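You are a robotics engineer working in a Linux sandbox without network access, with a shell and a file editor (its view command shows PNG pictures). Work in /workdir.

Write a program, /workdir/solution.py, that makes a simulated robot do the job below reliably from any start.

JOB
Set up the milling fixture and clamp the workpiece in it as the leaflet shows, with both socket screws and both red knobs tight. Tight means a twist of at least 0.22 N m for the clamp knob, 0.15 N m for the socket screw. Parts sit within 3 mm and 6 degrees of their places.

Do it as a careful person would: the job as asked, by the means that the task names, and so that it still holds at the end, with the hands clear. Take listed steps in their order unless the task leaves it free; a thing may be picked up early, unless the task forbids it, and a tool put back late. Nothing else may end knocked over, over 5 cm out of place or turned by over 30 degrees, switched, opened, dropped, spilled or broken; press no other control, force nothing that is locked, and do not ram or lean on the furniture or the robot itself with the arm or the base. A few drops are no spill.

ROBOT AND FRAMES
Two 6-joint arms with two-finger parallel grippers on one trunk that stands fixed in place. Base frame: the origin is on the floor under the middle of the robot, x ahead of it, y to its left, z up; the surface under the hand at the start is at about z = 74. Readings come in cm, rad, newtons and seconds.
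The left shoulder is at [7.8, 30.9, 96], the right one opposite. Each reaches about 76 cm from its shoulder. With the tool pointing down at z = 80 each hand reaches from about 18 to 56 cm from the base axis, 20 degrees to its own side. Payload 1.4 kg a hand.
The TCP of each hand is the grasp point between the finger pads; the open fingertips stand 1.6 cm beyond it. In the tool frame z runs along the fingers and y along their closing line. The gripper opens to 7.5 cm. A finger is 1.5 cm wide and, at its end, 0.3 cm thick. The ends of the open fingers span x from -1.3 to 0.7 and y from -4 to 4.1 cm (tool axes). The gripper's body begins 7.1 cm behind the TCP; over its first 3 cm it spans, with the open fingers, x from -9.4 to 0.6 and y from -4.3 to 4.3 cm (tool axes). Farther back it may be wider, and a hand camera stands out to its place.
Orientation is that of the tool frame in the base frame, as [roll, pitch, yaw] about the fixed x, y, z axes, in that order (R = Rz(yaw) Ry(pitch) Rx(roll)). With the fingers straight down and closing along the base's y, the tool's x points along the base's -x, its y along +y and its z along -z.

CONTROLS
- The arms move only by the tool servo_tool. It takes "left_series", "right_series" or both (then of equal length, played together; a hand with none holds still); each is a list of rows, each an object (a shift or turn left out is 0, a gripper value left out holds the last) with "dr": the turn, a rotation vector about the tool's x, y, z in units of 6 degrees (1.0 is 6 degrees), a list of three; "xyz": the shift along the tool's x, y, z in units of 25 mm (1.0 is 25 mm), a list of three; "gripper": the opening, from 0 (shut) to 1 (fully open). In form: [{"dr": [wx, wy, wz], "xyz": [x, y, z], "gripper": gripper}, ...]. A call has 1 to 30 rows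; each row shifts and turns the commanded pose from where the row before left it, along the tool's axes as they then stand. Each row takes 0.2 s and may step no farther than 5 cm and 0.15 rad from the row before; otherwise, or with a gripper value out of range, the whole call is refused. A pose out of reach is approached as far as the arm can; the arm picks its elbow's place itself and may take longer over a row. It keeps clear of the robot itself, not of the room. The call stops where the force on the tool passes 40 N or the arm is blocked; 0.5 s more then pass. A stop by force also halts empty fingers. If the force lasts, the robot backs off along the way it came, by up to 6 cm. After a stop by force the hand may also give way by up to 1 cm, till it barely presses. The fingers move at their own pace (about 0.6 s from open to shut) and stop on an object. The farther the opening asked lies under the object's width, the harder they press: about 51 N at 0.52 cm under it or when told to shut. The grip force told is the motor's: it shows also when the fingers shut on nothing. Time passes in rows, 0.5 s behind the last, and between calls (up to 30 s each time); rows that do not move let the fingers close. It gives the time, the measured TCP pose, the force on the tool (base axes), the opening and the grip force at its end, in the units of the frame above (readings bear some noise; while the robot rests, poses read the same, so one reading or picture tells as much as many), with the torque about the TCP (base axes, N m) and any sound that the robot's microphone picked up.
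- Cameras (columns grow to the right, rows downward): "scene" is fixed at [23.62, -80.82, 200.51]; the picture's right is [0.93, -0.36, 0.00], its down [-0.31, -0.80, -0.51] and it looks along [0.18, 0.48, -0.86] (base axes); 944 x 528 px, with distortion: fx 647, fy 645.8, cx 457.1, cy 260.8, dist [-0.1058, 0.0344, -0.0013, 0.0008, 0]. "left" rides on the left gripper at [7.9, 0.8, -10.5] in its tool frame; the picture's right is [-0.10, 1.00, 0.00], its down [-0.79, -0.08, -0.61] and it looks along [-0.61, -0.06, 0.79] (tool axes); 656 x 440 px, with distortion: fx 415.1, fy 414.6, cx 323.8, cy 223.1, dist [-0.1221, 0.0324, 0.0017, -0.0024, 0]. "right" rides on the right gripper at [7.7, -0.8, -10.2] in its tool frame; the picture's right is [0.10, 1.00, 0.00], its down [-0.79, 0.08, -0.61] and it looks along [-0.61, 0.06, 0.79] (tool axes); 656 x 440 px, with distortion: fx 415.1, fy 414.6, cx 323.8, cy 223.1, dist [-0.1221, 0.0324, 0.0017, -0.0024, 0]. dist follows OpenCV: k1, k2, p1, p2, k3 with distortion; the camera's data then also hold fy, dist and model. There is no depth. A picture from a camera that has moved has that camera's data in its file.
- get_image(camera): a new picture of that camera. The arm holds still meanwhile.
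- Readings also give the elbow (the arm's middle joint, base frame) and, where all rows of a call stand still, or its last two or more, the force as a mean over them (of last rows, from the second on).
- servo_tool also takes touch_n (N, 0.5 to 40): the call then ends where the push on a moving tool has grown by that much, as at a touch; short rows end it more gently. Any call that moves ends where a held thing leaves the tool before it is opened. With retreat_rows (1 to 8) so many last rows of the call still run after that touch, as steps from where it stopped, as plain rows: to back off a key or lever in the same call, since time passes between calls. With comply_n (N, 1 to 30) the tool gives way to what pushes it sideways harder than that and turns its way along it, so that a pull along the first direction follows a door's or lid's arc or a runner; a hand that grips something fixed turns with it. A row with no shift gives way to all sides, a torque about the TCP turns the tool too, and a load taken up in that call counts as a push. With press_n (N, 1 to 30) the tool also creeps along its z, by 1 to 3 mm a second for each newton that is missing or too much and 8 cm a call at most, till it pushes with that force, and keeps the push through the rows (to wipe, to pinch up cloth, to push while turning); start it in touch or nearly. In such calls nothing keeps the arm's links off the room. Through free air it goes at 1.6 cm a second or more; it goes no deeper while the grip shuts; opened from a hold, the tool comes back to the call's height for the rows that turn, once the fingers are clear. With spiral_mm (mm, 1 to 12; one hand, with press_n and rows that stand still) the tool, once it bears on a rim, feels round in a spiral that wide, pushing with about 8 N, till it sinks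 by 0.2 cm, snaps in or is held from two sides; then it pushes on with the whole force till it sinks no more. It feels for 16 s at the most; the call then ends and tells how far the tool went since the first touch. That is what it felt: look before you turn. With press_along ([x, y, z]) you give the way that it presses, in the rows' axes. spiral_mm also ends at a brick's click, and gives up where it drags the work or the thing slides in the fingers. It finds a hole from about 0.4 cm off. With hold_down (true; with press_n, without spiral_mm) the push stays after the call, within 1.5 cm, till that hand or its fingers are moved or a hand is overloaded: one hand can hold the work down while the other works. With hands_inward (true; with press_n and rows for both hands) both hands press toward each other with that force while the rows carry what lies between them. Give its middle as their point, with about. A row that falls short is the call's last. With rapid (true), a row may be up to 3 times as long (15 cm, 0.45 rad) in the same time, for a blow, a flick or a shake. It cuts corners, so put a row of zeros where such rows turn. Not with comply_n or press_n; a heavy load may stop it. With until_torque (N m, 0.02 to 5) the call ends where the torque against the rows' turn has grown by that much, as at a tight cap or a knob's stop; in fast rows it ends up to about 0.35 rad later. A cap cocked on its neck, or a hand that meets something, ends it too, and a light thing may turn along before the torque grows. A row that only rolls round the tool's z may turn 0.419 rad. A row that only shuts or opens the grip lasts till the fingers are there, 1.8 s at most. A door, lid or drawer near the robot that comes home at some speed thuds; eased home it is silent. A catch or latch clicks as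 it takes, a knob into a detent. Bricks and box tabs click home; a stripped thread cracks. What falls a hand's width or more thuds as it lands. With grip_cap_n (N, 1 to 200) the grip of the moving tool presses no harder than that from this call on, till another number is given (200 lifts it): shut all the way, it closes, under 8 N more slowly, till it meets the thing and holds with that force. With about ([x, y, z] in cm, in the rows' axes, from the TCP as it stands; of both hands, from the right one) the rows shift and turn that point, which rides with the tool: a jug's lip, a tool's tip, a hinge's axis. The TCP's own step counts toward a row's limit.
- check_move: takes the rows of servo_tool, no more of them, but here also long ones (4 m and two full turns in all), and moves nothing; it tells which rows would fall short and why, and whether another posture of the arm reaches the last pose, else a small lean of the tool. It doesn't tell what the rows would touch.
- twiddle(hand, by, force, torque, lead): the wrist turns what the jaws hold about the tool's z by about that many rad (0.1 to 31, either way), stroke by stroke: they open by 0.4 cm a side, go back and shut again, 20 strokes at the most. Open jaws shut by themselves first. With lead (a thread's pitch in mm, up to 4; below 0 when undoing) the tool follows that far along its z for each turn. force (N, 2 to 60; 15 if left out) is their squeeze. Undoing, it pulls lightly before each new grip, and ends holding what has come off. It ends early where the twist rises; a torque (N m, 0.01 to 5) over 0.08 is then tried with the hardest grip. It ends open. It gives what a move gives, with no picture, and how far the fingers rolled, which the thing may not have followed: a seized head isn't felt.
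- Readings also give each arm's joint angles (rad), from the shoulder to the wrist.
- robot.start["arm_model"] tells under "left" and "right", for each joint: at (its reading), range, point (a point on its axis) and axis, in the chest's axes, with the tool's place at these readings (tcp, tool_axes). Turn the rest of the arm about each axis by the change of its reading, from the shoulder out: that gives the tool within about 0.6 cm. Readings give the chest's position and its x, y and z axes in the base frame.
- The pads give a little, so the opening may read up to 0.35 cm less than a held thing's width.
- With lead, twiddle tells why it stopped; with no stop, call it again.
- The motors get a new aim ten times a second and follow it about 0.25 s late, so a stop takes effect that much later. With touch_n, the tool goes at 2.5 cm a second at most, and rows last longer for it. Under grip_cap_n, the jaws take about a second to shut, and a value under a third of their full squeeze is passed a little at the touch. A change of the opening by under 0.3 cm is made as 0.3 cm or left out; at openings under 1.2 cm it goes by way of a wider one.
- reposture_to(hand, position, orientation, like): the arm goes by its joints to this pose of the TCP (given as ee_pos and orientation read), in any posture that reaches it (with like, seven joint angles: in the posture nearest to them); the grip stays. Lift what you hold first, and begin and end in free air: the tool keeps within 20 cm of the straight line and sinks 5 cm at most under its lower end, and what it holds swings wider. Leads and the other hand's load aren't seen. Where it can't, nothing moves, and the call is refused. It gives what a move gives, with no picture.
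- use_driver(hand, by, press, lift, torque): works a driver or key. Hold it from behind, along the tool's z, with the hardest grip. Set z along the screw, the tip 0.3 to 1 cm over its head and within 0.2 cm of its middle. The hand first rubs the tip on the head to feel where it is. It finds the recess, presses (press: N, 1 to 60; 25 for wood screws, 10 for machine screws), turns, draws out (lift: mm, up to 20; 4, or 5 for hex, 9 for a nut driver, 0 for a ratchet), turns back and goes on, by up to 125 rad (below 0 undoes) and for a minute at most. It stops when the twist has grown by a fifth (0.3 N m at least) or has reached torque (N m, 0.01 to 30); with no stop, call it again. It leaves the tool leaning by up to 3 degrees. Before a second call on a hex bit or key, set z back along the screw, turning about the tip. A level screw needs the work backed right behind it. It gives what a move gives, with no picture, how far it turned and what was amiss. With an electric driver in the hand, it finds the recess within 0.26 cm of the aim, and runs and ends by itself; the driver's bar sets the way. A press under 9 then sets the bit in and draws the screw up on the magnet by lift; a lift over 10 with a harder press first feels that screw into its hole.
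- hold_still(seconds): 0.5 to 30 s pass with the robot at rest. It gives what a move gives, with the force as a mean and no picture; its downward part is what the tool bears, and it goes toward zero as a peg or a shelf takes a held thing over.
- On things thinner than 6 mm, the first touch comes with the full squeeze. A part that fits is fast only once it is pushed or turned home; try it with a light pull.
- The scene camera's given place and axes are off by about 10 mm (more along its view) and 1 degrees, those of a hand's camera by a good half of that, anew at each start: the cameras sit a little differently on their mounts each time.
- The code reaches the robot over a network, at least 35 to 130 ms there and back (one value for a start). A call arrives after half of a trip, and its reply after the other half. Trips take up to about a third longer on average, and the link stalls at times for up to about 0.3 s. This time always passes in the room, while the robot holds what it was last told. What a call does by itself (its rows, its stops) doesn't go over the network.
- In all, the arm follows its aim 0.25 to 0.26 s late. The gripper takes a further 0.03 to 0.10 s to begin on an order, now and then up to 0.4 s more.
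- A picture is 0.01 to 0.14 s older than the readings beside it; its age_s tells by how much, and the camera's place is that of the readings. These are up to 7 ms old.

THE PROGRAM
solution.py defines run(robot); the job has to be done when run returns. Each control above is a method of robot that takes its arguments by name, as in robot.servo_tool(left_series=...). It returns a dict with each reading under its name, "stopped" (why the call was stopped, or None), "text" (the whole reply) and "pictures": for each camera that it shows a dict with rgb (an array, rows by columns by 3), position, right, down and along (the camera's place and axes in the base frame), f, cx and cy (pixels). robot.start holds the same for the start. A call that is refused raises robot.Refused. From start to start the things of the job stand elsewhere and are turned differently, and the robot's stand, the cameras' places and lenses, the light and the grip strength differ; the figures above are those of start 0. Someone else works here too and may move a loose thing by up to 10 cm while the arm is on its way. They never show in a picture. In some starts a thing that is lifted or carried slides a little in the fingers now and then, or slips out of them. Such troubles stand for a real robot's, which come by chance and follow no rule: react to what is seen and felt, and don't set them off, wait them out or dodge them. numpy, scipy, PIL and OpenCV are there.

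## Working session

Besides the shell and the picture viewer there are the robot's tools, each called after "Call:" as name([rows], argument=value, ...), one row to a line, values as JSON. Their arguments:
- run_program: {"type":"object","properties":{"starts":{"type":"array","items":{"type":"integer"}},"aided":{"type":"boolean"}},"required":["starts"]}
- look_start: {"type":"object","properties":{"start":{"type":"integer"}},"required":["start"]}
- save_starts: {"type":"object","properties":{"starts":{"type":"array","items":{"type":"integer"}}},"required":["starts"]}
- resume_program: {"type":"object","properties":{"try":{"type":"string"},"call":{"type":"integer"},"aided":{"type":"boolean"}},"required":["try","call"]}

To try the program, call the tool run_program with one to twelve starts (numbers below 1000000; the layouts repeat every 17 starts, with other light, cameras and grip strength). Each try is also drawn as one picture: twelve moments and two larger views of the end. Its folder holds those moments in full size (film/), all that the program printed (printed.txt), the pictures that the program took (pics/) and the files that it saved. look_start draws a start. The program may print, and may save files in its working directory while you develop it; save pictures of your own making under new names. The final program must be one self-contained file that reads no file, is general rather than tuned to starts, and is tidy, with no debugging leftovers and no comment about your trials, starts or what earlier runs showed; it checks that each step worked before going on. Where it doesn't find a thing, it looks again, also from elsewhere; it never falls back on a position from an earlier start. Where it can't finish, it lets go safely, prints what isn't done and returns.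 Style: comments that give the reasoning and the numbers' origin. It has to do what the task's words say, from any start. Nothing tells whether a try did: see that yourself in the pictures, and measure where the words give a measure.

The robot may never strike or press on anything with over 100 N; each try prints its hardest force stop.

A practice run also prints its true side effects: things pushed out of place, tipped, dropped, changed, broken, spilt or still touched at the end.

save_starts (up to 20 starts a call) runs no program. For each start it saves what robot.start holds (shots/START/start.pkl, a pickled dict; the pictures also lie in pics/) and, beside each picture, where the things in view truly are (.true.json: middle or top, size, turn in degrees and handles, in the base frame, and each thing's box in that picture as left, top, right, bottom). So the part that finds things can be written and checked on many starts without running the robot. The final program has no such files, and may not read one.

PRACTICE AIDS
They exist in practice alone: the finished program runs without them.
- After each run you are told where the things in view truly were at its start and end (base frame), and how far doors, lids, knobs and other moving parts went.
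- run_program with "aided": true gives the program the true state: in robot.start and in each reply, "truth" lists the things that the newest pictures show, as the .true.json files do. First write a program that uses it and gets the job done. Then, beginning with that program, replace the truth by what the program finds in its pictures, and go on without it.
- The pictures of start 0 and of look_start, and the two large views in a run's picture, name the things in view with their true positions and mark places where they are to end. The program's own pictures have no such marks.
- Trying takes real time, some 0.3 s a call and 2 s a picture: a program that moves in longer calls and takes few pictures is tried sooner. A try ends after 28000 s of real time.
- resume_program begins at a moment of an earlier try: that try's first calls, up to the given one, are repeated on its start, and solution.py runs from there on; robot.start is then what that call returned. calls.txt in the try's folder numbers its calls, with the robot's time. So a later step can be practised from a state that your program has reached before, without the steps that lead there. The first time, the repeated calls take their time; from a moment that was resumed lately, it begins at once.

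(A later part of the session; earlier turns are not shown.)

```bash
cd /workdir && cat dev/src/80_hands*
```

```text
# --------------------------------------------------------------------------- taking and placing parts

def nearest_twin(shape, T, like):
    """Of the poses that look like T, the one that is turned least from `like`."""
    if shape.folds and not (shape is KNOB and T[2, 3] > 4):     # on its stud a knob may be turned anyhow
        copies = twins(shape, T)
        return copies[(copies[:, :3, :3] * like[:3, :3]).sum((1, 2)).argmax()]
    axis = np.cross(like[:3, 2], T[:3, 2])
    return pose(T[:3, 3], rot(unit(axis) * np.arctan2(norm(axis), like[:3, 2] @ T[:3, 2])) @ like[:3, :3])


def levelled(thing):
    """The thing's pose, turned about its middle into the nearest way in which it can rest."""
    R = thing.T[:3, :3]
    if thing.shape.folds:
        up = max((rest[2] for rest in thing.shape.rests), key=lambda up: up @ R[2])
    else:
        height = min((rest[2, 2] for rest in thing.shape.rests), key=lambda z: abs(z - R[2, 2]))
        up = np.r_[unit(R[2, :2]) * np.sqrt(max(1 - height ** 2, 0)), height]
    axis = np.cross(R @ up, EZ)
    return about(thing.middle, rot(unit(axis) * np.arcsin(min(norm(axis), 1)))) @ thing.T


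def at_height(view, thing, z):
    """A fitted thing's pose, levelled and moved along the line of sight till its underside is at z."""
    sight = thing.middle - view.camera[:3, 3]
    return shifted(levelled(thing), sight * (z + thing.shape.middle[2] - thing.middle[2]) / sight[2])


def believable(shape):
    """The least quality of a true fit; bare steel shows poorly."""
    return .33 if shape.colour == "steel" else .45


class Hands(Cell):
    """Takes loose parts and puts them down or into their seats."""

    def __init__(self, robot):
        super().__init__(robot)
        self.marks = list(self.studs)       # the things whose places are exact

    def others(self, thing):
        return [other for other in self.things if other is not thing]

    def register(self, view, near):
        return register(view, self.marks, [other for other in self.others(self.plate) if other not in self.marks], near)

    def reach_down(self, arm, T):
        """From over a grip's pose, bring the open fingers down round the part."""
        tips = apply(T, [[0, 0, 1.3]])[0]
        now = lambda: apply(arm.tool(), [[0, 0, 1.3]])[0]
        over = shifted(T, EZ * (now()[2] - tips[2] - .4))
        for _ in range(3):
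            if norm(gap(over, arm.tool())[:2]) > .25:
                arm.slide(over)
        arm.slide(shifted(T, .8 * EZ))
        arm.poise(T, tips, .6, .11, .05)
        for _ in range(3):
            if now()[2] > tips[2] + .12:
                arm.lower(now(), tips[2] - .05)

    def find_again(self, move):
        """Look at a move's thing from over its grip; gives the grip's pose, or None if the plan no longer holds."""
        arm, thing, shape = move.arm, move.thing, move.thing.shape
        self.approach(arm, shifted(move.start @ move.grip, hover(shape, thing.T) * EZ))
        view, others = arm.look(), self.others(thing)
        if self.plate.distance(thing.middle[None])[0] < 5:
            self.register(view, thing.middle)
        fits = recognise(view, thing, 2, support(thing.middle, others), others)
        quality, seen = fits[0]
        LOG('take', shape.name, arm.side, DEV['plan'], f'w{move.width} lean {np.degrees(np.arccos(-arm.tool()[2,2])):.0f}', 'q', np.array([f[0] for f in fits[:3]]), 'off', seen.middle - thing.middle, view=view, things=[seen])
        if quality < believable(shape):
            arm.failures.append(move.start @ move.grip)
            self.ghosts.append(thing)
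            self.look_for(thing)
            return None
        planned, thing.T = thing.T, levelled(seen)
        start = nearest_twin(shape, thing.T, planned) @ inv(planned) @ move.start
        off, T = gap(start, move.start), start @ move.grip
        return T if norm(off[:3]) < 1 and norm(off[3:]) < .2 and arm.slack(arm.angles(T)) > .015 else None

    def take(self, move):
        """Pick a move's thing up; tells whether the hand has it."""
        arm = move.arm
        arm.grip(move.width + TAKE_GAPE)
        if (T := self.find_again(move)) is None:
            return False
        self.reach_down(arm, T)
        miss = gap(inv(T) @ arm.tool(), np.eye(4))
        arm.grip(0)
        LOG('  grip miss', miss[:3], 'opening', arm.opening)
        if not move.width - .5 < arm.opening < move.width + .45:
            arm.failures.append(T)
            arm.grip(max(arm.opening, move.width) + .5)
            arm.grip(move.width + TAKE_GAPE)
            self.rise(arm, hover(move.thing.shape, move.start))
            return False
        arm.held, arm.width = move.thing, move.width
        arm.grasp = inv(nudged(np.eye(4), miss * [1, 0, 1, 0, 1, 0])) @ inv(move.grip)
        self.rise(arm, 3.5)
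        return True

    def shove(self, move):
        """Slide a move's thing over the table, and see where it has got to."""
        arm, thing = move.arm, move.thing
        arm.grip(move.width)
        if (T := self.find_again(move)) is None:
            return
        self.slid_from.append(thing.T)
        self.reach_down(arm, shifted(T, .3 * EZ))
        low = shifted(T, -move.press * EZ)
        if move.press:
            arm.lower(arm.tool()[:3, 3], low[2, 3])
        LOG('  pressed', gap(arm.tool(), T)[:3], arm.force)
        arm.goal = arm.angles(low)
        arm.follow(arm.line(shifted(low, move.stroke + unit(move.stroke) * move.press / 2), .5))
        LOG('  slid', move.stroke, gap(arm.tool(), T)[:3], arm.force, 'want', move.end[:2, 3], np.degrees(gap(move.end, move.start)[5]))
        thing.T = move.end
        self.rise(arm, 4)
        self.look_for(thing)

    def rise(self, arm, height):
        arm.goal = arm.q
        path = arm.line(shifted(arm.tool(), height * EZ), .6)
        if arm.slack(path).min() < .02:
            path = arm.chain.raised(arm.goal, np.linspace(0, height, 5)[1:])
        arm.follow(path)
        arm.resync()

    def inspect(self, arm, seat=None):
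        """Look at the part in the hand and, over a seat, at the plate."""
        view, thing = arm.look(), arm.held
        thing.T = view.tool @ arm.grasp
        share, grasp = fit_in_hand(view, thing.shape, arm.grasp, in_front(view, thing, self.things))
        change = gap(grasp, arm.grasp) * [1, 1, 1, 57, 57, 57]
        if share > .4:
            arm.grasp = grasp
        thing.T = view.tool @ arm.grasp
        fit = self.register(view, seat.at(seat.entry)[:3, 3]) if seat else (0, 0)
        thing.T = view.tool @ arm.grasp
        LOG(f'  hand {share:.2f}', change[[0, 2, 4]], f'reg {fit[0]} {fit[1]:.2f}', arm.shift, 'at', thing.T[:3, 3] - seat.at(seat.entry)[:3, 3] if seat else '', view=view, things=[thing] + (self.marks if seat else []))
        return view

    def let_go(self, arm, height):
        """Open as wide as there is room for, so that the rising fingers don't brush the part."""
        thing, arm.held = arm.held, None
        arm.step(np.zeros(6))
        tool, things = shifted(arm.tool(), .3 * EZ)[None], self.obstacles(arm, [thing])
        gapes = [gape for gape in (2.2, 1.4) if cramp(arm, tool, hand_balls(min(arm.width + gape, FULL_OPENING)), things)[0] < 2]
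        arm.grip(arm.width + .3)        # a part that is let go at once, under strain, jumps
        arm.grip(arm.width + max(gapes, default=LEAVE_GAPE))
        self.rise(arm, height)

    def lay_down(self, move):
        arm, thing = move.arm, move.thing
        self.approach(arm, shifted(move.end @ inv(arm.grasp), 1.3 * EZ))
        self.inspect(arm)
        end = nearest_twin(thing.shape, move.end, thing.T)
        arm.poise(end @ inv(arm.grasp), end[:3, 3], .8, .3, .1)
        arm.lower(arm.part()[:3, 3], end[2, 3] - .4)
        thing.T = arm.part()
        LOG('  laid', gap(thing.T, end))
        thing.T = shifted(levelled(thing), EZ * (end[2, 3] - thing.T[2, 3]))
        self.let_go(arm, hover(thing.shape, thing.T))

    def line_up(self, arm, seat, place):
        """Poise the held part over a place; it is looked at again if it had far to go."""
        # The arc slants. A screw takes it half and half, or it would drag the loose block along.
        # The camera may look along a screw and misjudge its height, so it hovers higher.
        depth, height = (.25, 1.5) if seat.shape is SCREW else (.1, .8)
        for _ in range(3):
            self.inspect(arm, seat)
            before = arm.part()
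            entry = nearest_twin(seat.shape, pose(level(place, seat.entry - depth), seat.T[:3, :3]), before)
            arm.poise(entry @ inv(arm.grasp), entry[:3, 3], height, yaw=.012 if seat.shape.folds in (1, 2) else .05)
            LOG('  poise', *DEV['poise'])
            moved = gap(arm.part(), before)
            if norm(moved[:2]) < .8 and norm(moved[3:]) < .07:
                return

    def sink(self, arm, seat):
        """Lower the poised part into its guide; tells whether it is down."""
        height = lambda: arm.part()[2, 3]
        inside = lambda: height() < max(seat.entry - .35, seat.release + .3)
        arm.lower(arm.part()[:3, 3], max(seat.entry - .7, seat.aim))
        # On a rim, the part is rubbed round till it finds its way; so it is where it jams.
        for size in (.03, .045):
            LOG('  probe', arm.part()[:3, 3] - seat.at(seat.entry)[:3, 3], arm.force)
            if inside():
                break
            arm.wiggle(size)
        if not inside():
            return False
        if height() > seat.release + .15:
            arm.slide(shifted(arm.tool(), EZ * (seat.aim - height())), learn=False)
            for size in (.04, .07):
                LOG('  down', arm.part()[:3, 3] - seat.at(seat.release)[:3, 3], arm.force)
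                if height() < seat.release + .3:
                    break
                arm.step(np.zeros(6))       # pressed hard, it would not stir
                arm.wiggle(size)
                arm.slide(shifted(arm.tool(), EZ * (seat.aim - height())), learn=False)
        # A part that slides up between the fingers feels the same as one that goes in.
        self.inspect(arm)
        return height() < max(seat.entry - min(1, (seat.entry - seat.release) / 2), seat.release + .45)

    def sink_screw(self, arm, seat):
        """Lower the poised screw through the block till it bears; tells whether it has got through."""
        tip = lambda: arm.part()[:3, 3]
        arm.lower(tip(), seat.entry - .6)
        LOG('  probe', tip() - seat.at(seat.entry)[:3, 3], arm.force)
        if tip()[2] < seat.entry:
            arm.lower(tip(), seat.start + .5, True)
            for _ in range(3):      # where the block lies amiss, the screw draws it to its place
                if tip()[2] < seat.start + .9 and norm(off := level(seat.T[:2, 3] - tip()[:2])) > .2:
                    LOG('  draw', off)
                    arm.slide(shifted(arm.tool(), off + EZ * (seat.start + .5 - tip()[2])))
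            arm.lower(tip(), seat.start - .8, True)
            LOG('  down', tip() - seat.at(seat.start)[:3, 3], arm.force)
        if tip()[2] < seat.start + .8:
            return True
        # It stands on the block's top, which tells how far it truly sticks out of the fingers.
        arm.grasp = arm.grasp @ pose(EZ * np.clip(seat.entry - tip()[2], -.7, .7))
        return False

    def square_up(self, arm, seat):
        """Nothing guides the block. But once it stands on the plate, a picture tells its place exactly."""
        for _ in range(3):
            view, block = self.inspect(arm, seat), arm.held
            block.T = shifted(block.T, (at_height(view, block, 0) - levelled(block))[:3, 3])
            arm.grasp, goal = inv(view.tool) @ block.T, nearest_twin(BLOCK, seat.T, block.T)
            off = gap(block.T, goal)
            LOG('  square', off[:3], np.degrees(off[5]))
            if norm(off[:2]) < .11 and abs(off[5]) < rad(1.7):
                return
            self.rise(arm, 1)
            arm.poise(goal @ inv(arm.grasp), goal[:3, 3], .8, yaw=.012)
            arm.lower(arm.part()[:3, 3], seat.aim)

    def insert(self, move, place):
        """Bring the held part down into its seat, whose guide is at `place`, and let it go."""
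        arm, thing, seat = move.arm, move.thing, move.seat
        over = seat.entry + (2 if seat.shape is SCREW else 1.4)
        self.approach(arm, shifted(move.end, level(place, over) - move.end[:3, 3]) @ inv(arm.grasp))
        for _ in range(3 if seat.shape is SCREW else 5):
            self.line_up(arm, seat, place)
            if (self.sink_screw if seat.shape is SCREW else self.sink)(arm, seat):
                break
            self.rise(arm, max(over - .3 - arm.part()[2, 3], .5))
        else:
            raise Trouble(f"the {thing.shape.name} won't go in")
        if seat.shape is BLOCK:
            self.square_up(arm, seat)
        thing.T = nearest_twin(thing.shape, seat.at(seat.start), arm.part())
        self.let_go(arm, seat.entry - seat.release + 2)

    def put_aside(self, move):
        """Lay the held part on the table, wherever its grip allows."""
        for _, move.end in landings(self, move, move.arm.grasp)[:100:20]:
            with contextlib.suppress(NoWay):
                return self.lay_down(move)
        raise Trouble(f"there is nowhere to put the {move.thing.shape.name}")

    def is_seated(self, seat, thing):
        """Whether pictures show the thing in its seat: one from where the hand is, in doubt two more.

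        It is fitted at the seat's height, so one that stands too high shows as shifted. A guided
        part is either in its guide or far off; the block has only the pictures to go by.
        """
        shape, others, T, recognised = thing.shape, self.others(thing), thing.T, False
        for elevation in (1.4, 1.3, 1.2) if shape is BLOCK else (None, 1., .7):
            view = self.close_look(thing.middle, min(shape.radius, 4), elevation) if elevation else self.working.look()
            self.register(view, thing.middle)
            quality, seen = recognise(view, Thing(shape, T), 0, (), others)[0]
            seen.T = at_height(view, seen, T[2, 3])
            off = gap(nearest_twin(shape, seen.T, T), T)
            LOG('  check', quality, off[:2], np.degrees(off[5]), view=view, things=[seen])
            if quality > believable(shape):
                thing.T = seen.T if shape in (BLOCK, STRAP) else T
                if norm(off[:2]) < (.25 if shape is BLOCK else .45) and (abs(off[5]) < rad(3.5) or shape.folds not in (1, 2)):
                    return True
                thing.T, recognised = seen.T, True
        if recognised:
            return False
        # It was felt to go in. If pictures show it nowhere else either, it is merely hard to see.
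        found = [other for other in self.look_for(thing) if other.shape is shape]
        if all(norm(other.middle - thing.middle) < 1.5 for other in found):
            self.things = [other for other in self.things if other not in found] + [thing]
            return True
        return False

    def locate_block(self, block):
        """See where the block lies on the plate, as work on a screw may push it; tells whether it lies there at all."""
        for elevation in (1.4, 1.2):
            view = self.close_look(block.middle, 4, elevation)
            self.register(view, block.middle)
            quality, seen = recognise(view, block, 2, [0], self.others(block))[0]
            LOG('  block', quality, seen.T[:2, 3] - TAPPED_HOLES.mean(0), seen.T[2, 2], view=view, things=[seen])
            if quality > believable(BLOCK) and seen.T[2, 2] > .9:
                block.T = at_height(view, seen, 0)
                return True
        return False

    def look_for(self, thing):
        """Forget a thing that isn't where it was, and search as far as it may have been moved or have rolled."""
        self.things.remove(thing)
        known = len(self.things)
        self.search(thing.middle, 12)
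        return self.things[known:]
```

```bash
cd /workdir && cat dev/src/00_head.py dev/src/20_arm.py
```

```text
"""Set up the milling fixture and clamp the workpiece, in the leaflet's order."""
import contextlib
import functools
import itertools

import cv2
import numpy as np
from scipy.optimize import least_squares
from scipy.spatial import ConvexHull
from scipy.spatial.transform import Rotation

cv2.setNumThreads(1)
EX, EY, EZ = np.eye(3)
DOWN = np.diag([-1., 1., -1.])      # fingers down, closing along y, camera toward the robot
rad = np.radians


class Trouble(Exception):
    """A step didn't work; the message says which."""


class NoWay(Trouble):
    """The arm can't get to a pose without touching something."""


class Upset(Trouble):
    """A part that was in its place has been pushed out of it."""


class Dropped(Trouble):
    """The part has slipped out of the fingers."""


# --------------------------------------------------------------------------- poses
# A pose is a 4 x 4 matrix; most helpers also take stacks of them.

def turn(axis, angle):
    """Rotation matrices about coordinate axis 0, 1 or 2."""
    angle = np.asarray(angle, float)
    i, j = (axis + 1) % 3, (axis + 2) % 3
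    R = np.zeros(angle.shape + (3, 3))
    R[..., axis, axis] = 1
    R[..., i, i] = R[..., j, j] = np.cos(angle)
    R[..., j, i] = np.sin(angle)
    R[..., i, j] = -np.sin(angle)
    return R


def rot(vector):
    return Rotation.from_rotvec(vector).as_matrix()


def rotvec(R):
    return Rotation.from_matrix(R).as_rotvec()


def pose(p=(0, 0, 0), R=np.eye(3)):
    p, R = np.asarray(p, float), np.asarray(R, float)
    T = np.zeros(np.broadcast_shapes(p.shape[:-1], R.shape[:-2]) + (4, 4))
    T[..., :3, :3], T[..., :3, 3], T[..., 3, 3] = R, p, 1
    return T


def inv(T):
    R = np.swapaxes(T[..., :3, :3], -1, -2)
    return pose(-(R @ T[..., :3, 3:])[..., 0], R)


def apply(T, X):
    """Points X (n x 3) carried by the pose or poses T."""
    return np.asarray(X, float) @ np.swapaxes(T[..., :3, :3], -1, -2) + T[..., None, :3, 3]


def shifted(T, d):
    return pose(T[..., :3, 3] + d, T[..., :3, :3])


def nudged(T, v):
    """T shifted by v[:3] and turned about its own origin by v[3:], in the outer axes."""
    return pose(T[:3, 3] + v[:3], rot(v[3:]) @ T[:3, :3])


def gap(A, B):
    """The nudge that takes B to A."""
    turned = A[..., :3, :3] @ np.swapaxes(B[..., :3, :3], -1, -2)
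    return np.concatenate([A[..., :3, 3] - B[..., :3, 3], rotvec(turned)], -1)


def about(point, R):
    """The motion that turns by R about a point."""
    return pose(point - R @ point, R)


def norm(v):
    return np.linalg.norm(v, axis=-1)


def unit(v):
    v = np.asarray(v, float)
    return v / np.maximum(norm(v), 1e-12)[..., None]


def wrap(angle, period=2 * np.pi):
    return (angle + period / 2) % period - period / 2


def attitude(heading, tilt, roll=0.):
    """Tool axes: fingers down, rolled, then tipped forward along a heading (rad)."""
    return turn(2, heading) @ turn(1, -np.asarray(tilt)) @ turn(2, roll) @ DOWN


# --------------------------------------------------------------------------- moving an arm
# All poses are in the plate's frame: origin on its top, midway between the two studs.

TABLE = -2.                 # the plate's top lies 2 cm over the table
FULL_OPENING = 7.5
# Friction keeps a joint behind its command (rad), the more the farther the arm hangs out.
DRAG = np.array([6.5, 9, 4, 20, 18, 15]) * 1e-3
DRAG_PER_LEVER = np.array([0, 47, 50, 40, 0, 0]) * 1e-3
SAG_PER_LEVER = np.array([0, 13, 0, 0, 0, 0]) * 1e-3
# A link stays behind the motor that pushes it: by its gear's play and by a share of the command's lead.
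PLAY = np.array([2.3, 0, 0, 0, .7, 0]) * 1e-3
GIVE = np.array([.13, .055, .017, .042, .11, .09])
EASE = np.array([0, .35, .35, .35, .3, .3])                 # how far across its dead band a resting joint is eased
LEAST_STEP = np.array([2.5, 5, 5, 1.5, 1.5, 5]) * 1e-3      # smaller steps aren't worth a try


class Arm:
    """One arm: what it was told, what it reads, and where its hand truly is.

    Joint angles are true ones, unless they are called readings or aims.
    """

    def __init__(self, robot, side):
        start = robot.start
        self.robot, self.side = robot, side
        self.chain = Chain(start["arm_model"][side], np.round(start["chest position"], 1))
        self.out = np.sign(self.chain.base[1])          # +1 on the left, -1 on the right
        # The calibration refines these four; the task gives the table's height as 74 cm.
        self.stand = pose([0, 0, TABLE - 74])
        self.zero, self.flex = np.zeros(6), np.zeros(6)
        self.shift = np.zeros(3)                        # what a close picture showed the calibration to miss here
        self.note(start)
        self.given_eye = self.eye = inv(self.chain.tool(self.reading)) @ camera_pose(start["pictures"][side])
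        self.aim = self.goal = self.reading
        self.way = np.zeros(6)                          # the direction each joint last went
        self.trim = np.zeros((2, 6))                    # what the friction model misses here, down and up
        self.in_step = False                            # whether the robot's command is known
        self.held = self.grasp = self.width = None      # the part in the hand, its pose there, its width
        self.failures = []                              # tool poses at which something went wrong
        self.table = None                               # the table's colour in this hand's pictures

    def note(self, reply):
        get = lambda name: reply[f"{self.side}_{name}"]
        R = Rotation.from_euler("xyz", get("orientation")).as_matrix()
        self.reading = self.chain.angles(pose(get("ee_pos"), R))
        self.opening, self.squeeze = get("opening"), get("grasp_force")
        self.force, self.torque = np.array(get("ft_force")), np.array(get("wrist_torque"))
        self.posture = get("joint angles")

    def links(self):
        lead = self.aim - self.reading
        return self.reading - GIVE * lead - PLAY * np.tanh(lead / .0015)

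    def true(self, links):
        return links + self.zero + self.flex * self.chain.levers(links)

    @property
    def q(self):
        return self.true(self.links())

    @property
    def goal(self):
        """Where the last motion was meant to end; kept as readings, to outlast a calibration."""
        return self.true(self.goal_links)

    @goal.setter
    def goal(self, q):
        self.goal_links = q - self.zero - self.flex * self.chain.levers(q - self.zero)

    def tool(self, q=None):
        return shifted(self.stand @ self.chain.tool(self.q if q is None else q), self.shift)

    def angles(self, T):
        return self.chain.angles(inv(self.stand) @ shifted(T, -self.shift))

    def part(self):
        return self.tool() @ self.grasp

    def slack(self, q):
        return self.chain.slack(q - self.zero - self.flex * self.chain.levers(q))

    def command(self, q, way):
        """The aim that brings the joints to q when they arrive in the directions `way`."""
        lever = self.chain.levers(q - self.zero)
        drag = (DRAG + DRAG_PER_LEVER * abs(lever)) * (1 + GIVE) + PLAY
        return q - self.zero - (self.flex + SAG_PER_LEVER) * lever + way * drag + np.where(way > 0, *self.trim[::-1])

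    def send(self, aims, pace=4.5, opening=None, **options):
        """Run the aims as servo rows of `pace` cm at most; tells whether a stop ended them."""
        path = [self.aim]
        for aim in np.clip(aims, self.chain.low + .005, self.chain.high - .005):
            for count in itertools.count(1):
                steps = np.linspace(path[-1], aim, count + 1)
                T = self.chain.tool(steps)
                step = gap(T[1:], T[:-1])
                if norm(step[:, :3]).max() < pace and norm(step[:, 3:]).max() < .14:
                    break
            path += list(steps[1:])
        T = self.chain.tool(np.array(path))
        rows = [{"xyz": (d[:3, 3] / 2.5).tolist(), "dr": (rotvec(d[:3, :3]) / rad(6)).tolist()}
                for d in inv(T[:-1]) @ T[1:]]
        if opening is not None:
            rows[0]["gripper"] = float(np.clip(opening / FULL_OPENING, 0, 1))
        for first in range(0, len(rows), 30):
            reply = self.robot.servo_tool(**{self.side + "_series": rows[first:first + 30]}, **options)
            self.note(reply)
            self.aim = path[min(first + 30, len(rows))]
            if reply["stopped"] or "out of reach" in reply["text"] or abs(self.aim - self.reading).max() > .3:
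                # The robot has put its command about where the tool is.
                self.aim, self.in_step = self.reading, False
                self.goal, self.way = self.q, np.zeros(6)
                self.check_hold("left the tool" in reply["text"])
                return True
            self.check_hold()
        return False

    def check_hold(self, gone=False):
        """Shut fingers that have lost their part close farther."""
        if self.held and (gone or self.opening < self.width - .6):
            raise Dropped(f"the {self.held.shape.name} slipped out of the fingers")

    def resync(self):
        """In free air, make the robot's command equal to the one tracked here."""
        if not self.in_step:
            T = self.chain.tool(self.aim)
            try:
                self.note(self.robot.reposture_to(
                    hand=self.side, position=T[:3, 3].tolist(), like=self.posture,
                    orientation=Rotation.from_matrix(T[:3, :3]).as_euler("xyz").tolist()))
                self.in_step = True
            except self.robot.Refused:
                pass

    def follow(self, path, **options):
        """Go through joint angles, each aim ahead of its joint by that joint's friction."""
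        aims = []
        for q in path:
            way = np.where(abs(q - self.goal) > 1e-3, np.sign(q - self.goal), self.way)
            if (way != self.way).any():
                aims.append(self.command(self.goal, way))
            aims.append(self.command(q, way))
            self.goal, self.way = q, way
        return self.send(aims, **options)

    def line(self, T, step=1.):
        """Joint angles along the straight way from the present goal to the pose T."""
        start = self.tool(self.goal)
        whole = gap(T, start)
        count = int(max(norm(whole[:3]) / step, norm(whole[3:]) / .1)) + 1
        return self.angles(np.array([nudged(start, whole * k / count) for k in range(1, count + 1)]))

    def step(self, change, rows=1, learn=True):
        """Move some joints a little from where they are. The others are eased, or they would creep on."""
        moving = abs(change) > LEAST_STEP
        self.way = np.where(moving, np.sign(change), self.way)
        ramp = np.linspace(self.q, self.q + change, rows + 1)[np.r_[rows == 1:rows + 1, rows, rows]]
        eased = np.where(EASE, (1 - EASE) * self.command(self.q, self.way) + EASE * self.command(self.q, -self.way), self.aim)
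        stopped = self.send(np.where(moving, self.command(ramp, self.way), eased))
        if learn and not stopped:
            short = np.clip(self.aim - self.command(self.q, self.way), -.012, .012) * moving
            self.trim[(self.way > 0).astype(int), np.arange(6)] += short * np.where(short * self.way > 0, .9, .5)
            self.trim = self.trim.clip(-.02, .02)
        self.goal = self.q
        return stopped

    def slide(self, T, **options):
        """Go slowly and straight to a pose nearby."""
        change = self.angles(T) - self.q
        return self.step(change, int(norm(gap(T, self.tool())[:3]) / .45) + 1, **options)

    def speeds(self, point, q=None):
        """How a point that rides with the hand moves, and how the hand turns, with each joint."""
        return self.chain.jacobian(self.q if q is None else q, apply(inv(self.stand), [point])[0])

    def poise(self, T, point, height, within=.05, yaw=.03):
        """Hover so that the shoulder alone would bring a point of the hand down to where T has it.

        One joint's arc is exact, however much it sticks and slips. The wrist, which takes the
        finest steps, aims that arc; the large joints help only where it would tilt the hand
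        by over 1.5 degrees. The aim is to be `within` cm, the heading within `yaw` rad.
        """
        J = self.speeds(point, self.angles(T))
        for lean in rad([0, 2, 4, 6]):      # leaning forward makes up for some missing reach
            target = self.angles(about(point, rot(-lean * J[3:, 1])) @ T)
            if self.slack(target) > .015:
                break
        else:
            raise NoWay("the arm doesn't reach that far")
        T = self.tool(target)
        own = apply(inv(T), [point])
        rise = np.eye(6)[1] / J[2, 1]
        weights = np.array([1, 1, 1, .4, .4, within / yaw])
        wrist = [1, 3, 4, 5]
        for attempt in range(16):
            landed, over = self.q, apply(self.tool(), own)[0, 2] - point[2]
            for _ in range(3):
                landed = landed - rise * (apply(self.tool(landed), own)[0, 2] - point[2])
            miss = np.r_[apply(self.tool(landed), own)[0] - point, gap(self.tool(landed), T)[3:]]
            change = np.zeros(6)
            change[wrist] = np.linalg.lstsq(weights[:, None] * J[:, wrist], -weights * miss, rcond=None)[0]
            ease = 1 + max(attempt - 4, 0) * .15
            DEV['poise'] = (attempt, miss[:2].round(2), (miss[3:] * 57).round(1), round(over, 2))
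            if norm((miss + J @ change)[3:]) > .026 * ease or over > height + 1:
                change = (target + rise * (height + .2) - self.q) * .9
            elif norm(miss[:2]) > within * ease or abs(miss[5]) > yaw * ease:
                change[1] = 0
                change *= .85
                if over + J[2] @ change < height / 2:
                    change = rise * (height - over - J[2] @ change)
            else:
                return
            if self.step(change):
                raise Trouble("the hand met something on its way")
        if norm(miss[:2]) > within + .4:
            raise Trouble("the hand doesn't settle over its aim")

    def lower(self, point, z, straight=False):
        """Bring a point that rides with the hand down to the height z, by the shoulder alone.

        To go `straight`, the wrist takes out the arc's slant; the elbow would do it in jumps.
        """
        J, change = self.speeds(point), np.zeros(6)
        if straight:
            change[[1, 3]] = np.linalg.lstsq(J[:3, [1, 3]], EZ * (z - point[2]), rcond=None)[0]
        else:
            change[1] = (z - point[2]) / J[2, 1]
        self.step(change, int(abs(z - point[2]) / .3) + 1, False)

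    def wiggle(self, size):
        """Swing the two soft wrist joints once round a circle of `size` rad, and come back."""
        aim, angle = self.aim, np.arange(1, 11) * np.pi / 4
        aims = np.tile(aim - self.way * DRAG * [0, 0, 0, 1, 1, 0], (10, 1))
        aims[:, 3:5] += size * np.c_[np.cos(angle), 1.3 * np.sin(angle)]
        return self.send(np.vstack([aims, aim, aim]))

    def grip(self, opening, force=200):
        """Move the fingers to an opening (cm), pressing with `force` N at most."""
        reply = self.robot.servo_tool(
            **{self.side + "_series": [{"gripper": float(np.clip(opening / FULL_OPENING, 0, 1))}]},
            grip_cap_n=force)
        self.note(reply)
        return self.opening

    def look(self):
        """A picture, once the soft joints have come to rest: it is older than its readings."""
        self.note(self.robot.hold_still(seconds=.9))
        shot = self.robot.get_image(camera=self.side)["pictures"][self.side]
        self.reading = self.chain.angles(camera_pose(shot) @ inv(self.given_eye))
        return View(self, shot)
```

```bash
cd /workdir && cat dev/src/85_turn.py dev/src/90_job.py
```

```text
# --------------------------------------------------------------------------- screwing down

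PITCH = .125                                # M8
TURNS = {SCREW: 4, KNOB: 5.8}               # from the thread's start till the part bears
TIGHT = {SCREW: .15, KNOB: .22}             # N m, as the task asks
RUNNING = .06                               # N m that the wrist's own friction shows while it rolls
WIDEST = {SCREW: 1.3, KNOB: 3.6}
HEADINGS = rad(np.arange(180, -180, -6))    # clockwise, seen from above


def turning_grip(place, lean):
    """A tool pose on the upright axis through a place, with the lowest finger corner at its height."""
    R = attitude(0, lean)
    T = pose(place - R @ [np.clip(lean * .7, -.3, .3), 0, 1.2], R)
    return shifted(T, EZ * (place[2] - apply(T, [[.7 if lean >= 0 else -.7, 0, 1.6]])[0, 2]))


def swept(place, tool, angles):
    """A tool pose turned about the upright axis through a place."""
    return np.array([about(place, R) for R in turn(2, angles)]) @ tool


def longest_run(good):
    """The first and last heading of the longest stretch over which `good` holds; it is circular."""
    first = good.argmin()
    runs = [list(run) for ok, run in itertools.groupby(range(first, first + len(good)), lambda k: good[k % len(good)]) if ok]
    return HEADINGS[0] + (HEADINGS[1] - HEADINGS[0]) * np.array(max(runs, key=len, default=[0]))[[0, -1]]


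class Turner(Hands):
    """Turns screws and knobs in strokes. The hand may lean: it swings round their axis as a whole."""

    def sweep(self, arm, seat, tool, drop=0.):
        """The headings between which the hand can swing round a seat's part, there and `drop` cm lower."""
        balls = hand_balls(WIDEST[seat.shape] + TAKE_GAPE, WIDEST[seat.shape] - .4 * (seat.shape is KNOB))
        tools = swept(seat.T[:3, 3], tool, HEADINGS)
        good = np.min([arm.slack(arm.angles(shifted(tools, z * EZ))) for z in (1.5, -drop)], 0) > .08
        if good.any():
            good[good] = cramp(arm, shifted(tools[good], -drop * EZ), balls, self.obstacles(arm, [seat.part])) < 2.5
        return longest_run(good)

    def best_sweep(self, seat, z, drop):
        """The arm, its first pose and the angle of the longest stroke, with the fingertips at the height z."""
        options = []
        for arm, lean in itertools.product(self.arms, rad(np.arange(-24, 43, 6))):
            tool = turning_grip(level(seat.T[:2, 3], z), lean)
            first, last = self.sweep(arm, seat, tool, drop)
            options.append(((first - last) * (1 - .4 * abs(lean - .1)) * (1 + .1 * (arm is self.working)),
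                            arm, swept(seat.T[:3, 3], tool, [first])[0], first - last))
        _, arm, tool, angle = max(options, key=lambda option: option[0])
        if angle < .3:
            raise Trouble(f"there is no room to turn the {seat.shape.name}")
        return arm, tool, angle

    def stroke(self, arm, seat, angle, press=0.):
        """Swing the hand clockwise round a seat, its aim `press` cm too low; gives the twists felt (N m).

        The robot's own stop on torque is misled by the arm's friction, so the twist is read
        between short pieces. It grows by 0.75 N m a radian once the part bears. Fingers slip
        on a screw's head at about 0.3 N m; a knob is left when it has 1.5 times what is asked.
        """
        place, tool, arm.goal = seat.T[:3, 3], shifted(arm.tool(), -press * EZ), arm.q
        done, twists = 0, [0]
        while done < angle - .05 and not (seat.shape is KNOB and twists[-1] > 1.5 * TIGHT[KNOB]):
            piece = min(angle - done, 2 if seat.turns < TURNS[seat.shape] - 1 else .4 if seat.shape is KNOB else .8)
            if arm.follow(arm.angles(swept(place, tool, -done - np.linspace(0, piece, int(piece / .115) + 2)[1:]))):
                break
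            done += piece
            seat.turns += seat.caught * piece / (2 * np.pi)
            twists.append(arm.torque[2] + np.cross(arm.tool()[:3, 3] - place, arm.force)[2] / 100 - RUNNING)
        return twists

    def has_caught(self, arm):
        """Try with a light pull whether the thread has taken the part in the hand."""
        before = arm.tool()
        arm.slide(shifted(before, .7 * EZ), learn=False)
        rise = arm.tool()[2, 3] - before[2, 3]
        LOG('  pull', rise, arm.force)
        arm.slide(shifted(before, -.1 * EZ), learn=False)
        return rise < .25

    def screw_in(self, seat):
        """Turn a seat's screw or knob till its thread has caught, and on till it is tight."""
        shape, place = seat.shape, seat.T[:3, 3]
        # The fingertips follow the knob's rim down; at a screw they stay just over the block.
        z, drop = (seat.start + 1, seat.start - place[2]) if shape is KNOB else (BLOCK.height + .2, 0)
        arm, first, angle = self.best_sweep(seat, z, drop)
        LOG('sweep', shape.name, arm.side, f'{np.degrees(angle):.0f} lean {np.degrees(np.arccos(-first[2,2])):.0f}')
        arm.grip(WIDEST[shape] + TAKE_GAPE)
        self.approach(arm, shifted(first, 2 * EZ))
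        self.register(arm.look(), place + z * EZ)
        twists, misses = [0, 0], 0
        while True:
            tool = shifted(first, -min(seat.turns * PITCH, drop) * EZ)
            self.reach_down(arm, tool)
            held = -.7 < arm.grip(0) - WIDEST[shape] < .2
            swung = lambda: wrap(-gap(arm.tool(), tool)[5] - 2.5) + 2.5
            if held and not seat.caught:
                self.stroke(arm, seat, min(angle, 1.6), .4)
                seat.caught = self.has_caught(arm)
            if held and seat.caught:
                twists += (own := self.stroke(arm, seat, angle - swung()))
                LOG(f'  stroke {seat.turns:.1f} o {arm.opening:.2f}', np.array(own[1:]))
            misses += not (held and seat.caught and arm.opening > .5)
            twist = sorted(twists)[-1 if shape is KNOB else -2]     # slipping fingers give a rougher reading
            finished = twist > (1.5 if shape is KNOB else 1.3) * TIGHT[shape]
            arm.step(np.zeros(6))
            if not seat.caught:
                arm.grip(WIDEST[shape] + .3)
            arm.grip(WIDEST[shape] + TAKE_GAPE)
            if finished or misses > 7 or seat.turns > 2 * TURNS[shape]:
                break
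            self.rise(arm, .9)
            arm.follow(arm.angles(swept(place, shifted(tool, .9 * EZ), np.linspace(-swung(), 0, int(abs(swung()) / .125) + 2))))
            if not held:
                self.register(arm.look(), place + z * EZ)
        self.rise(arm, 3)
        if not seat.caught or twist < TIGHT[shape]:
            raise Trouble(f"the {shape.name} " + ("isn't tight" if seat.caught else "doesn't catch its thread"))
        seat.part.T = seat.T


# --------------------------------------------------------------------------- the job

class Job(Turner):
    def __init__(self, robot):
        super().__init__(robot)
        self.seats = [seat for step in leaflet_steps() for seat in step]
        self.done = []                      # the seats whose parts are in and, if threaded, tight

    def loose(self, shape):
        return [thing for thing in self.things if thing.shape is shape and all(seat.part is not thing for seat in self.seats)]

    def look_around(self):
        views = self.get_bearings()
        KEEP('views', (self, views))
        self.things.append(find_leaflet(views))
        self.things += survey(views, self.things, TABLE_MIDDLE, TABLE_HALF)
        self.surveyed = True

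    def block_hole(self, seat):
        """The block's hole that belongs to a screw's seat, as the block lies."""
        holes = apply(self.seats[0].part.T, level(np.array(BLOCK.holes)[:, :2]))
        return holes[norm(holes - seat.T[:3, 3]).argmin(), :2]

    def next_move(self, seat, attempt):
        """A move toward filling a seat. What can hardly be gripped where it lies is slid elsewhere first."""
        for _ in range(2):
            if not self.loose(seat.shape):
                self.search(TABLE_MIDDLE, 70)
        if not (loose := self.loose(seat.shape)):
            raise Trouble(f"no {seat.shape.name} is found")
        # One that lies on the plate is in the way there, so it goes first.
        loose = self.astray(seat.shape)[:1] or loose
        for worst in (7 + attempt, np.inf):
            if (starts := sources(self, loose, worst)) and (move := plan(self, seat, starts) or fetch(self, starts)):
                return move
            for thing in loose:
                steady = thing.shape in FLAT or abs(thing.T[2, 2]) < .9        # what stands would topple
                if (steady or np.isinf(worst)) and (move := slide_plan(self, thing)):
                    return move
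        raise Trouble(f"the {seat.shape.name} is out of reach")

    def carry_out(self, move):
        """Make a move; tells whether that has filled its seat."""
        arm, thing = move.arm, move.thing
        try:
            try:
                if isinstance(move, Slide):
                    self.shove(move)
                elif self.take(move):
                    if not move.seat:
                        self.lay_down(move)
                    else:
                        self.insert(move, self.block_hole(move.seat) if thing.shape is SCREW else move.seat.T[:2, 3])
                        return self.is_seated(move.seat, thing)
            except Dropped:
                raise
            except Trouble as trouble:
                LOG('TROUBLE', trouble)
                arm.failures.append((move.end if arm.held else move.start) @ move.grip)
                self.rise(arm, 2)
                if arm.held:
                    self.put_aside(move)
        except Dropped as trouble:
            LOG('TROUBLE', trouble)
            thing.T, arm.held = arm.part(), None
            self.rise(arm, 3)
            self.look_for(thing)
        return False

    def fill(self, seat):
        for attempt in range(20):
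            move = self.next_move(seat, attempt)
            if self.carry_out(move):
                seat.part = move.thing
                if seat.shape in (PIN, BUTTON, POST, WORKPIECE):
                    self.marks.append(move.thing)
            if seat.shape is SCREW and move.seat and not self.block_is_usable():
                raise Upset("the setting block doesn't stay in its place")
            if seat.part:
                return
        raise Trouble(f"the {seat.shape.name} couldn't be fitted")

    def block_is_usable(self):
        """Whether each screw that is in goes through the block, and the others could draw it to its place."""
        return self.locate_block(self.seats[0].part) and all(
            norm(self.block_hole(seat) - seat.T[:2, 3]) < (.35 if seat.part else 2) for seat in self.seats[1:3])

    def mount_block(self):
        """The block and both screws, which keep it from swinging while one of them is tightened."""
        for _ in range(4):
            try:
                for seat in self.seats[:3]:
                    if not seat.part:
                        checkpoint(self, seat.shape.name)
                        self.fill(seat)
                return
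            except Upset as trouble:
                LOG('TROUBLE', trouble)
                for seat in self.seats[:3]:
                    seat.part = None
                self.clear_plate(SCREW)
        raise Trouble("the setting block doesn't stay in its place")

    def astray(self, shape):
        """The loose things of a kind that are on the plate."""
        return [thing for thing in self.loose(shape) if self.plate.distance(thing.middle[None])[0] < thing.middle[2] + .1]

    def clear_plate(self, shape):
        for _ in range(8):
            if move := fetch(self, sources(self, self.astray(shape), np.inf)):
                self.carry_out(move)

    def tighten(self, seat):
        """Screw a seat's part tight. One whose thread doesn't catch is set in anew."""
        for last in (False, False, True):
            try:
                return self.screw_in(seat)
            except Trouble as trouble:
                LOG('TROUBLE', trouble)
                if last:
                    raise
                self.rise(self.working, 3)
            if not seat.caught:
                part, seat.part = seat.part, None
                self.look_for(part)
                self.fill(seat)

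    def work(self):
        """The leaflet's steps, in their order."""
        self.mount_block()
        for seat in self.seats:
            if seat in self.done:
                continue
            if not seat.part:
                checkpoint(self, seat.shape.name)
                self.fill(seat)
            if seat.shape in TIGHT:
                checkpoint(self, 'turn')
                self.tighten(seat)
            self.done.append(seat)

    def stand_clear(self):
        arm = self.working
        if arm:
            self.park(arm)
```

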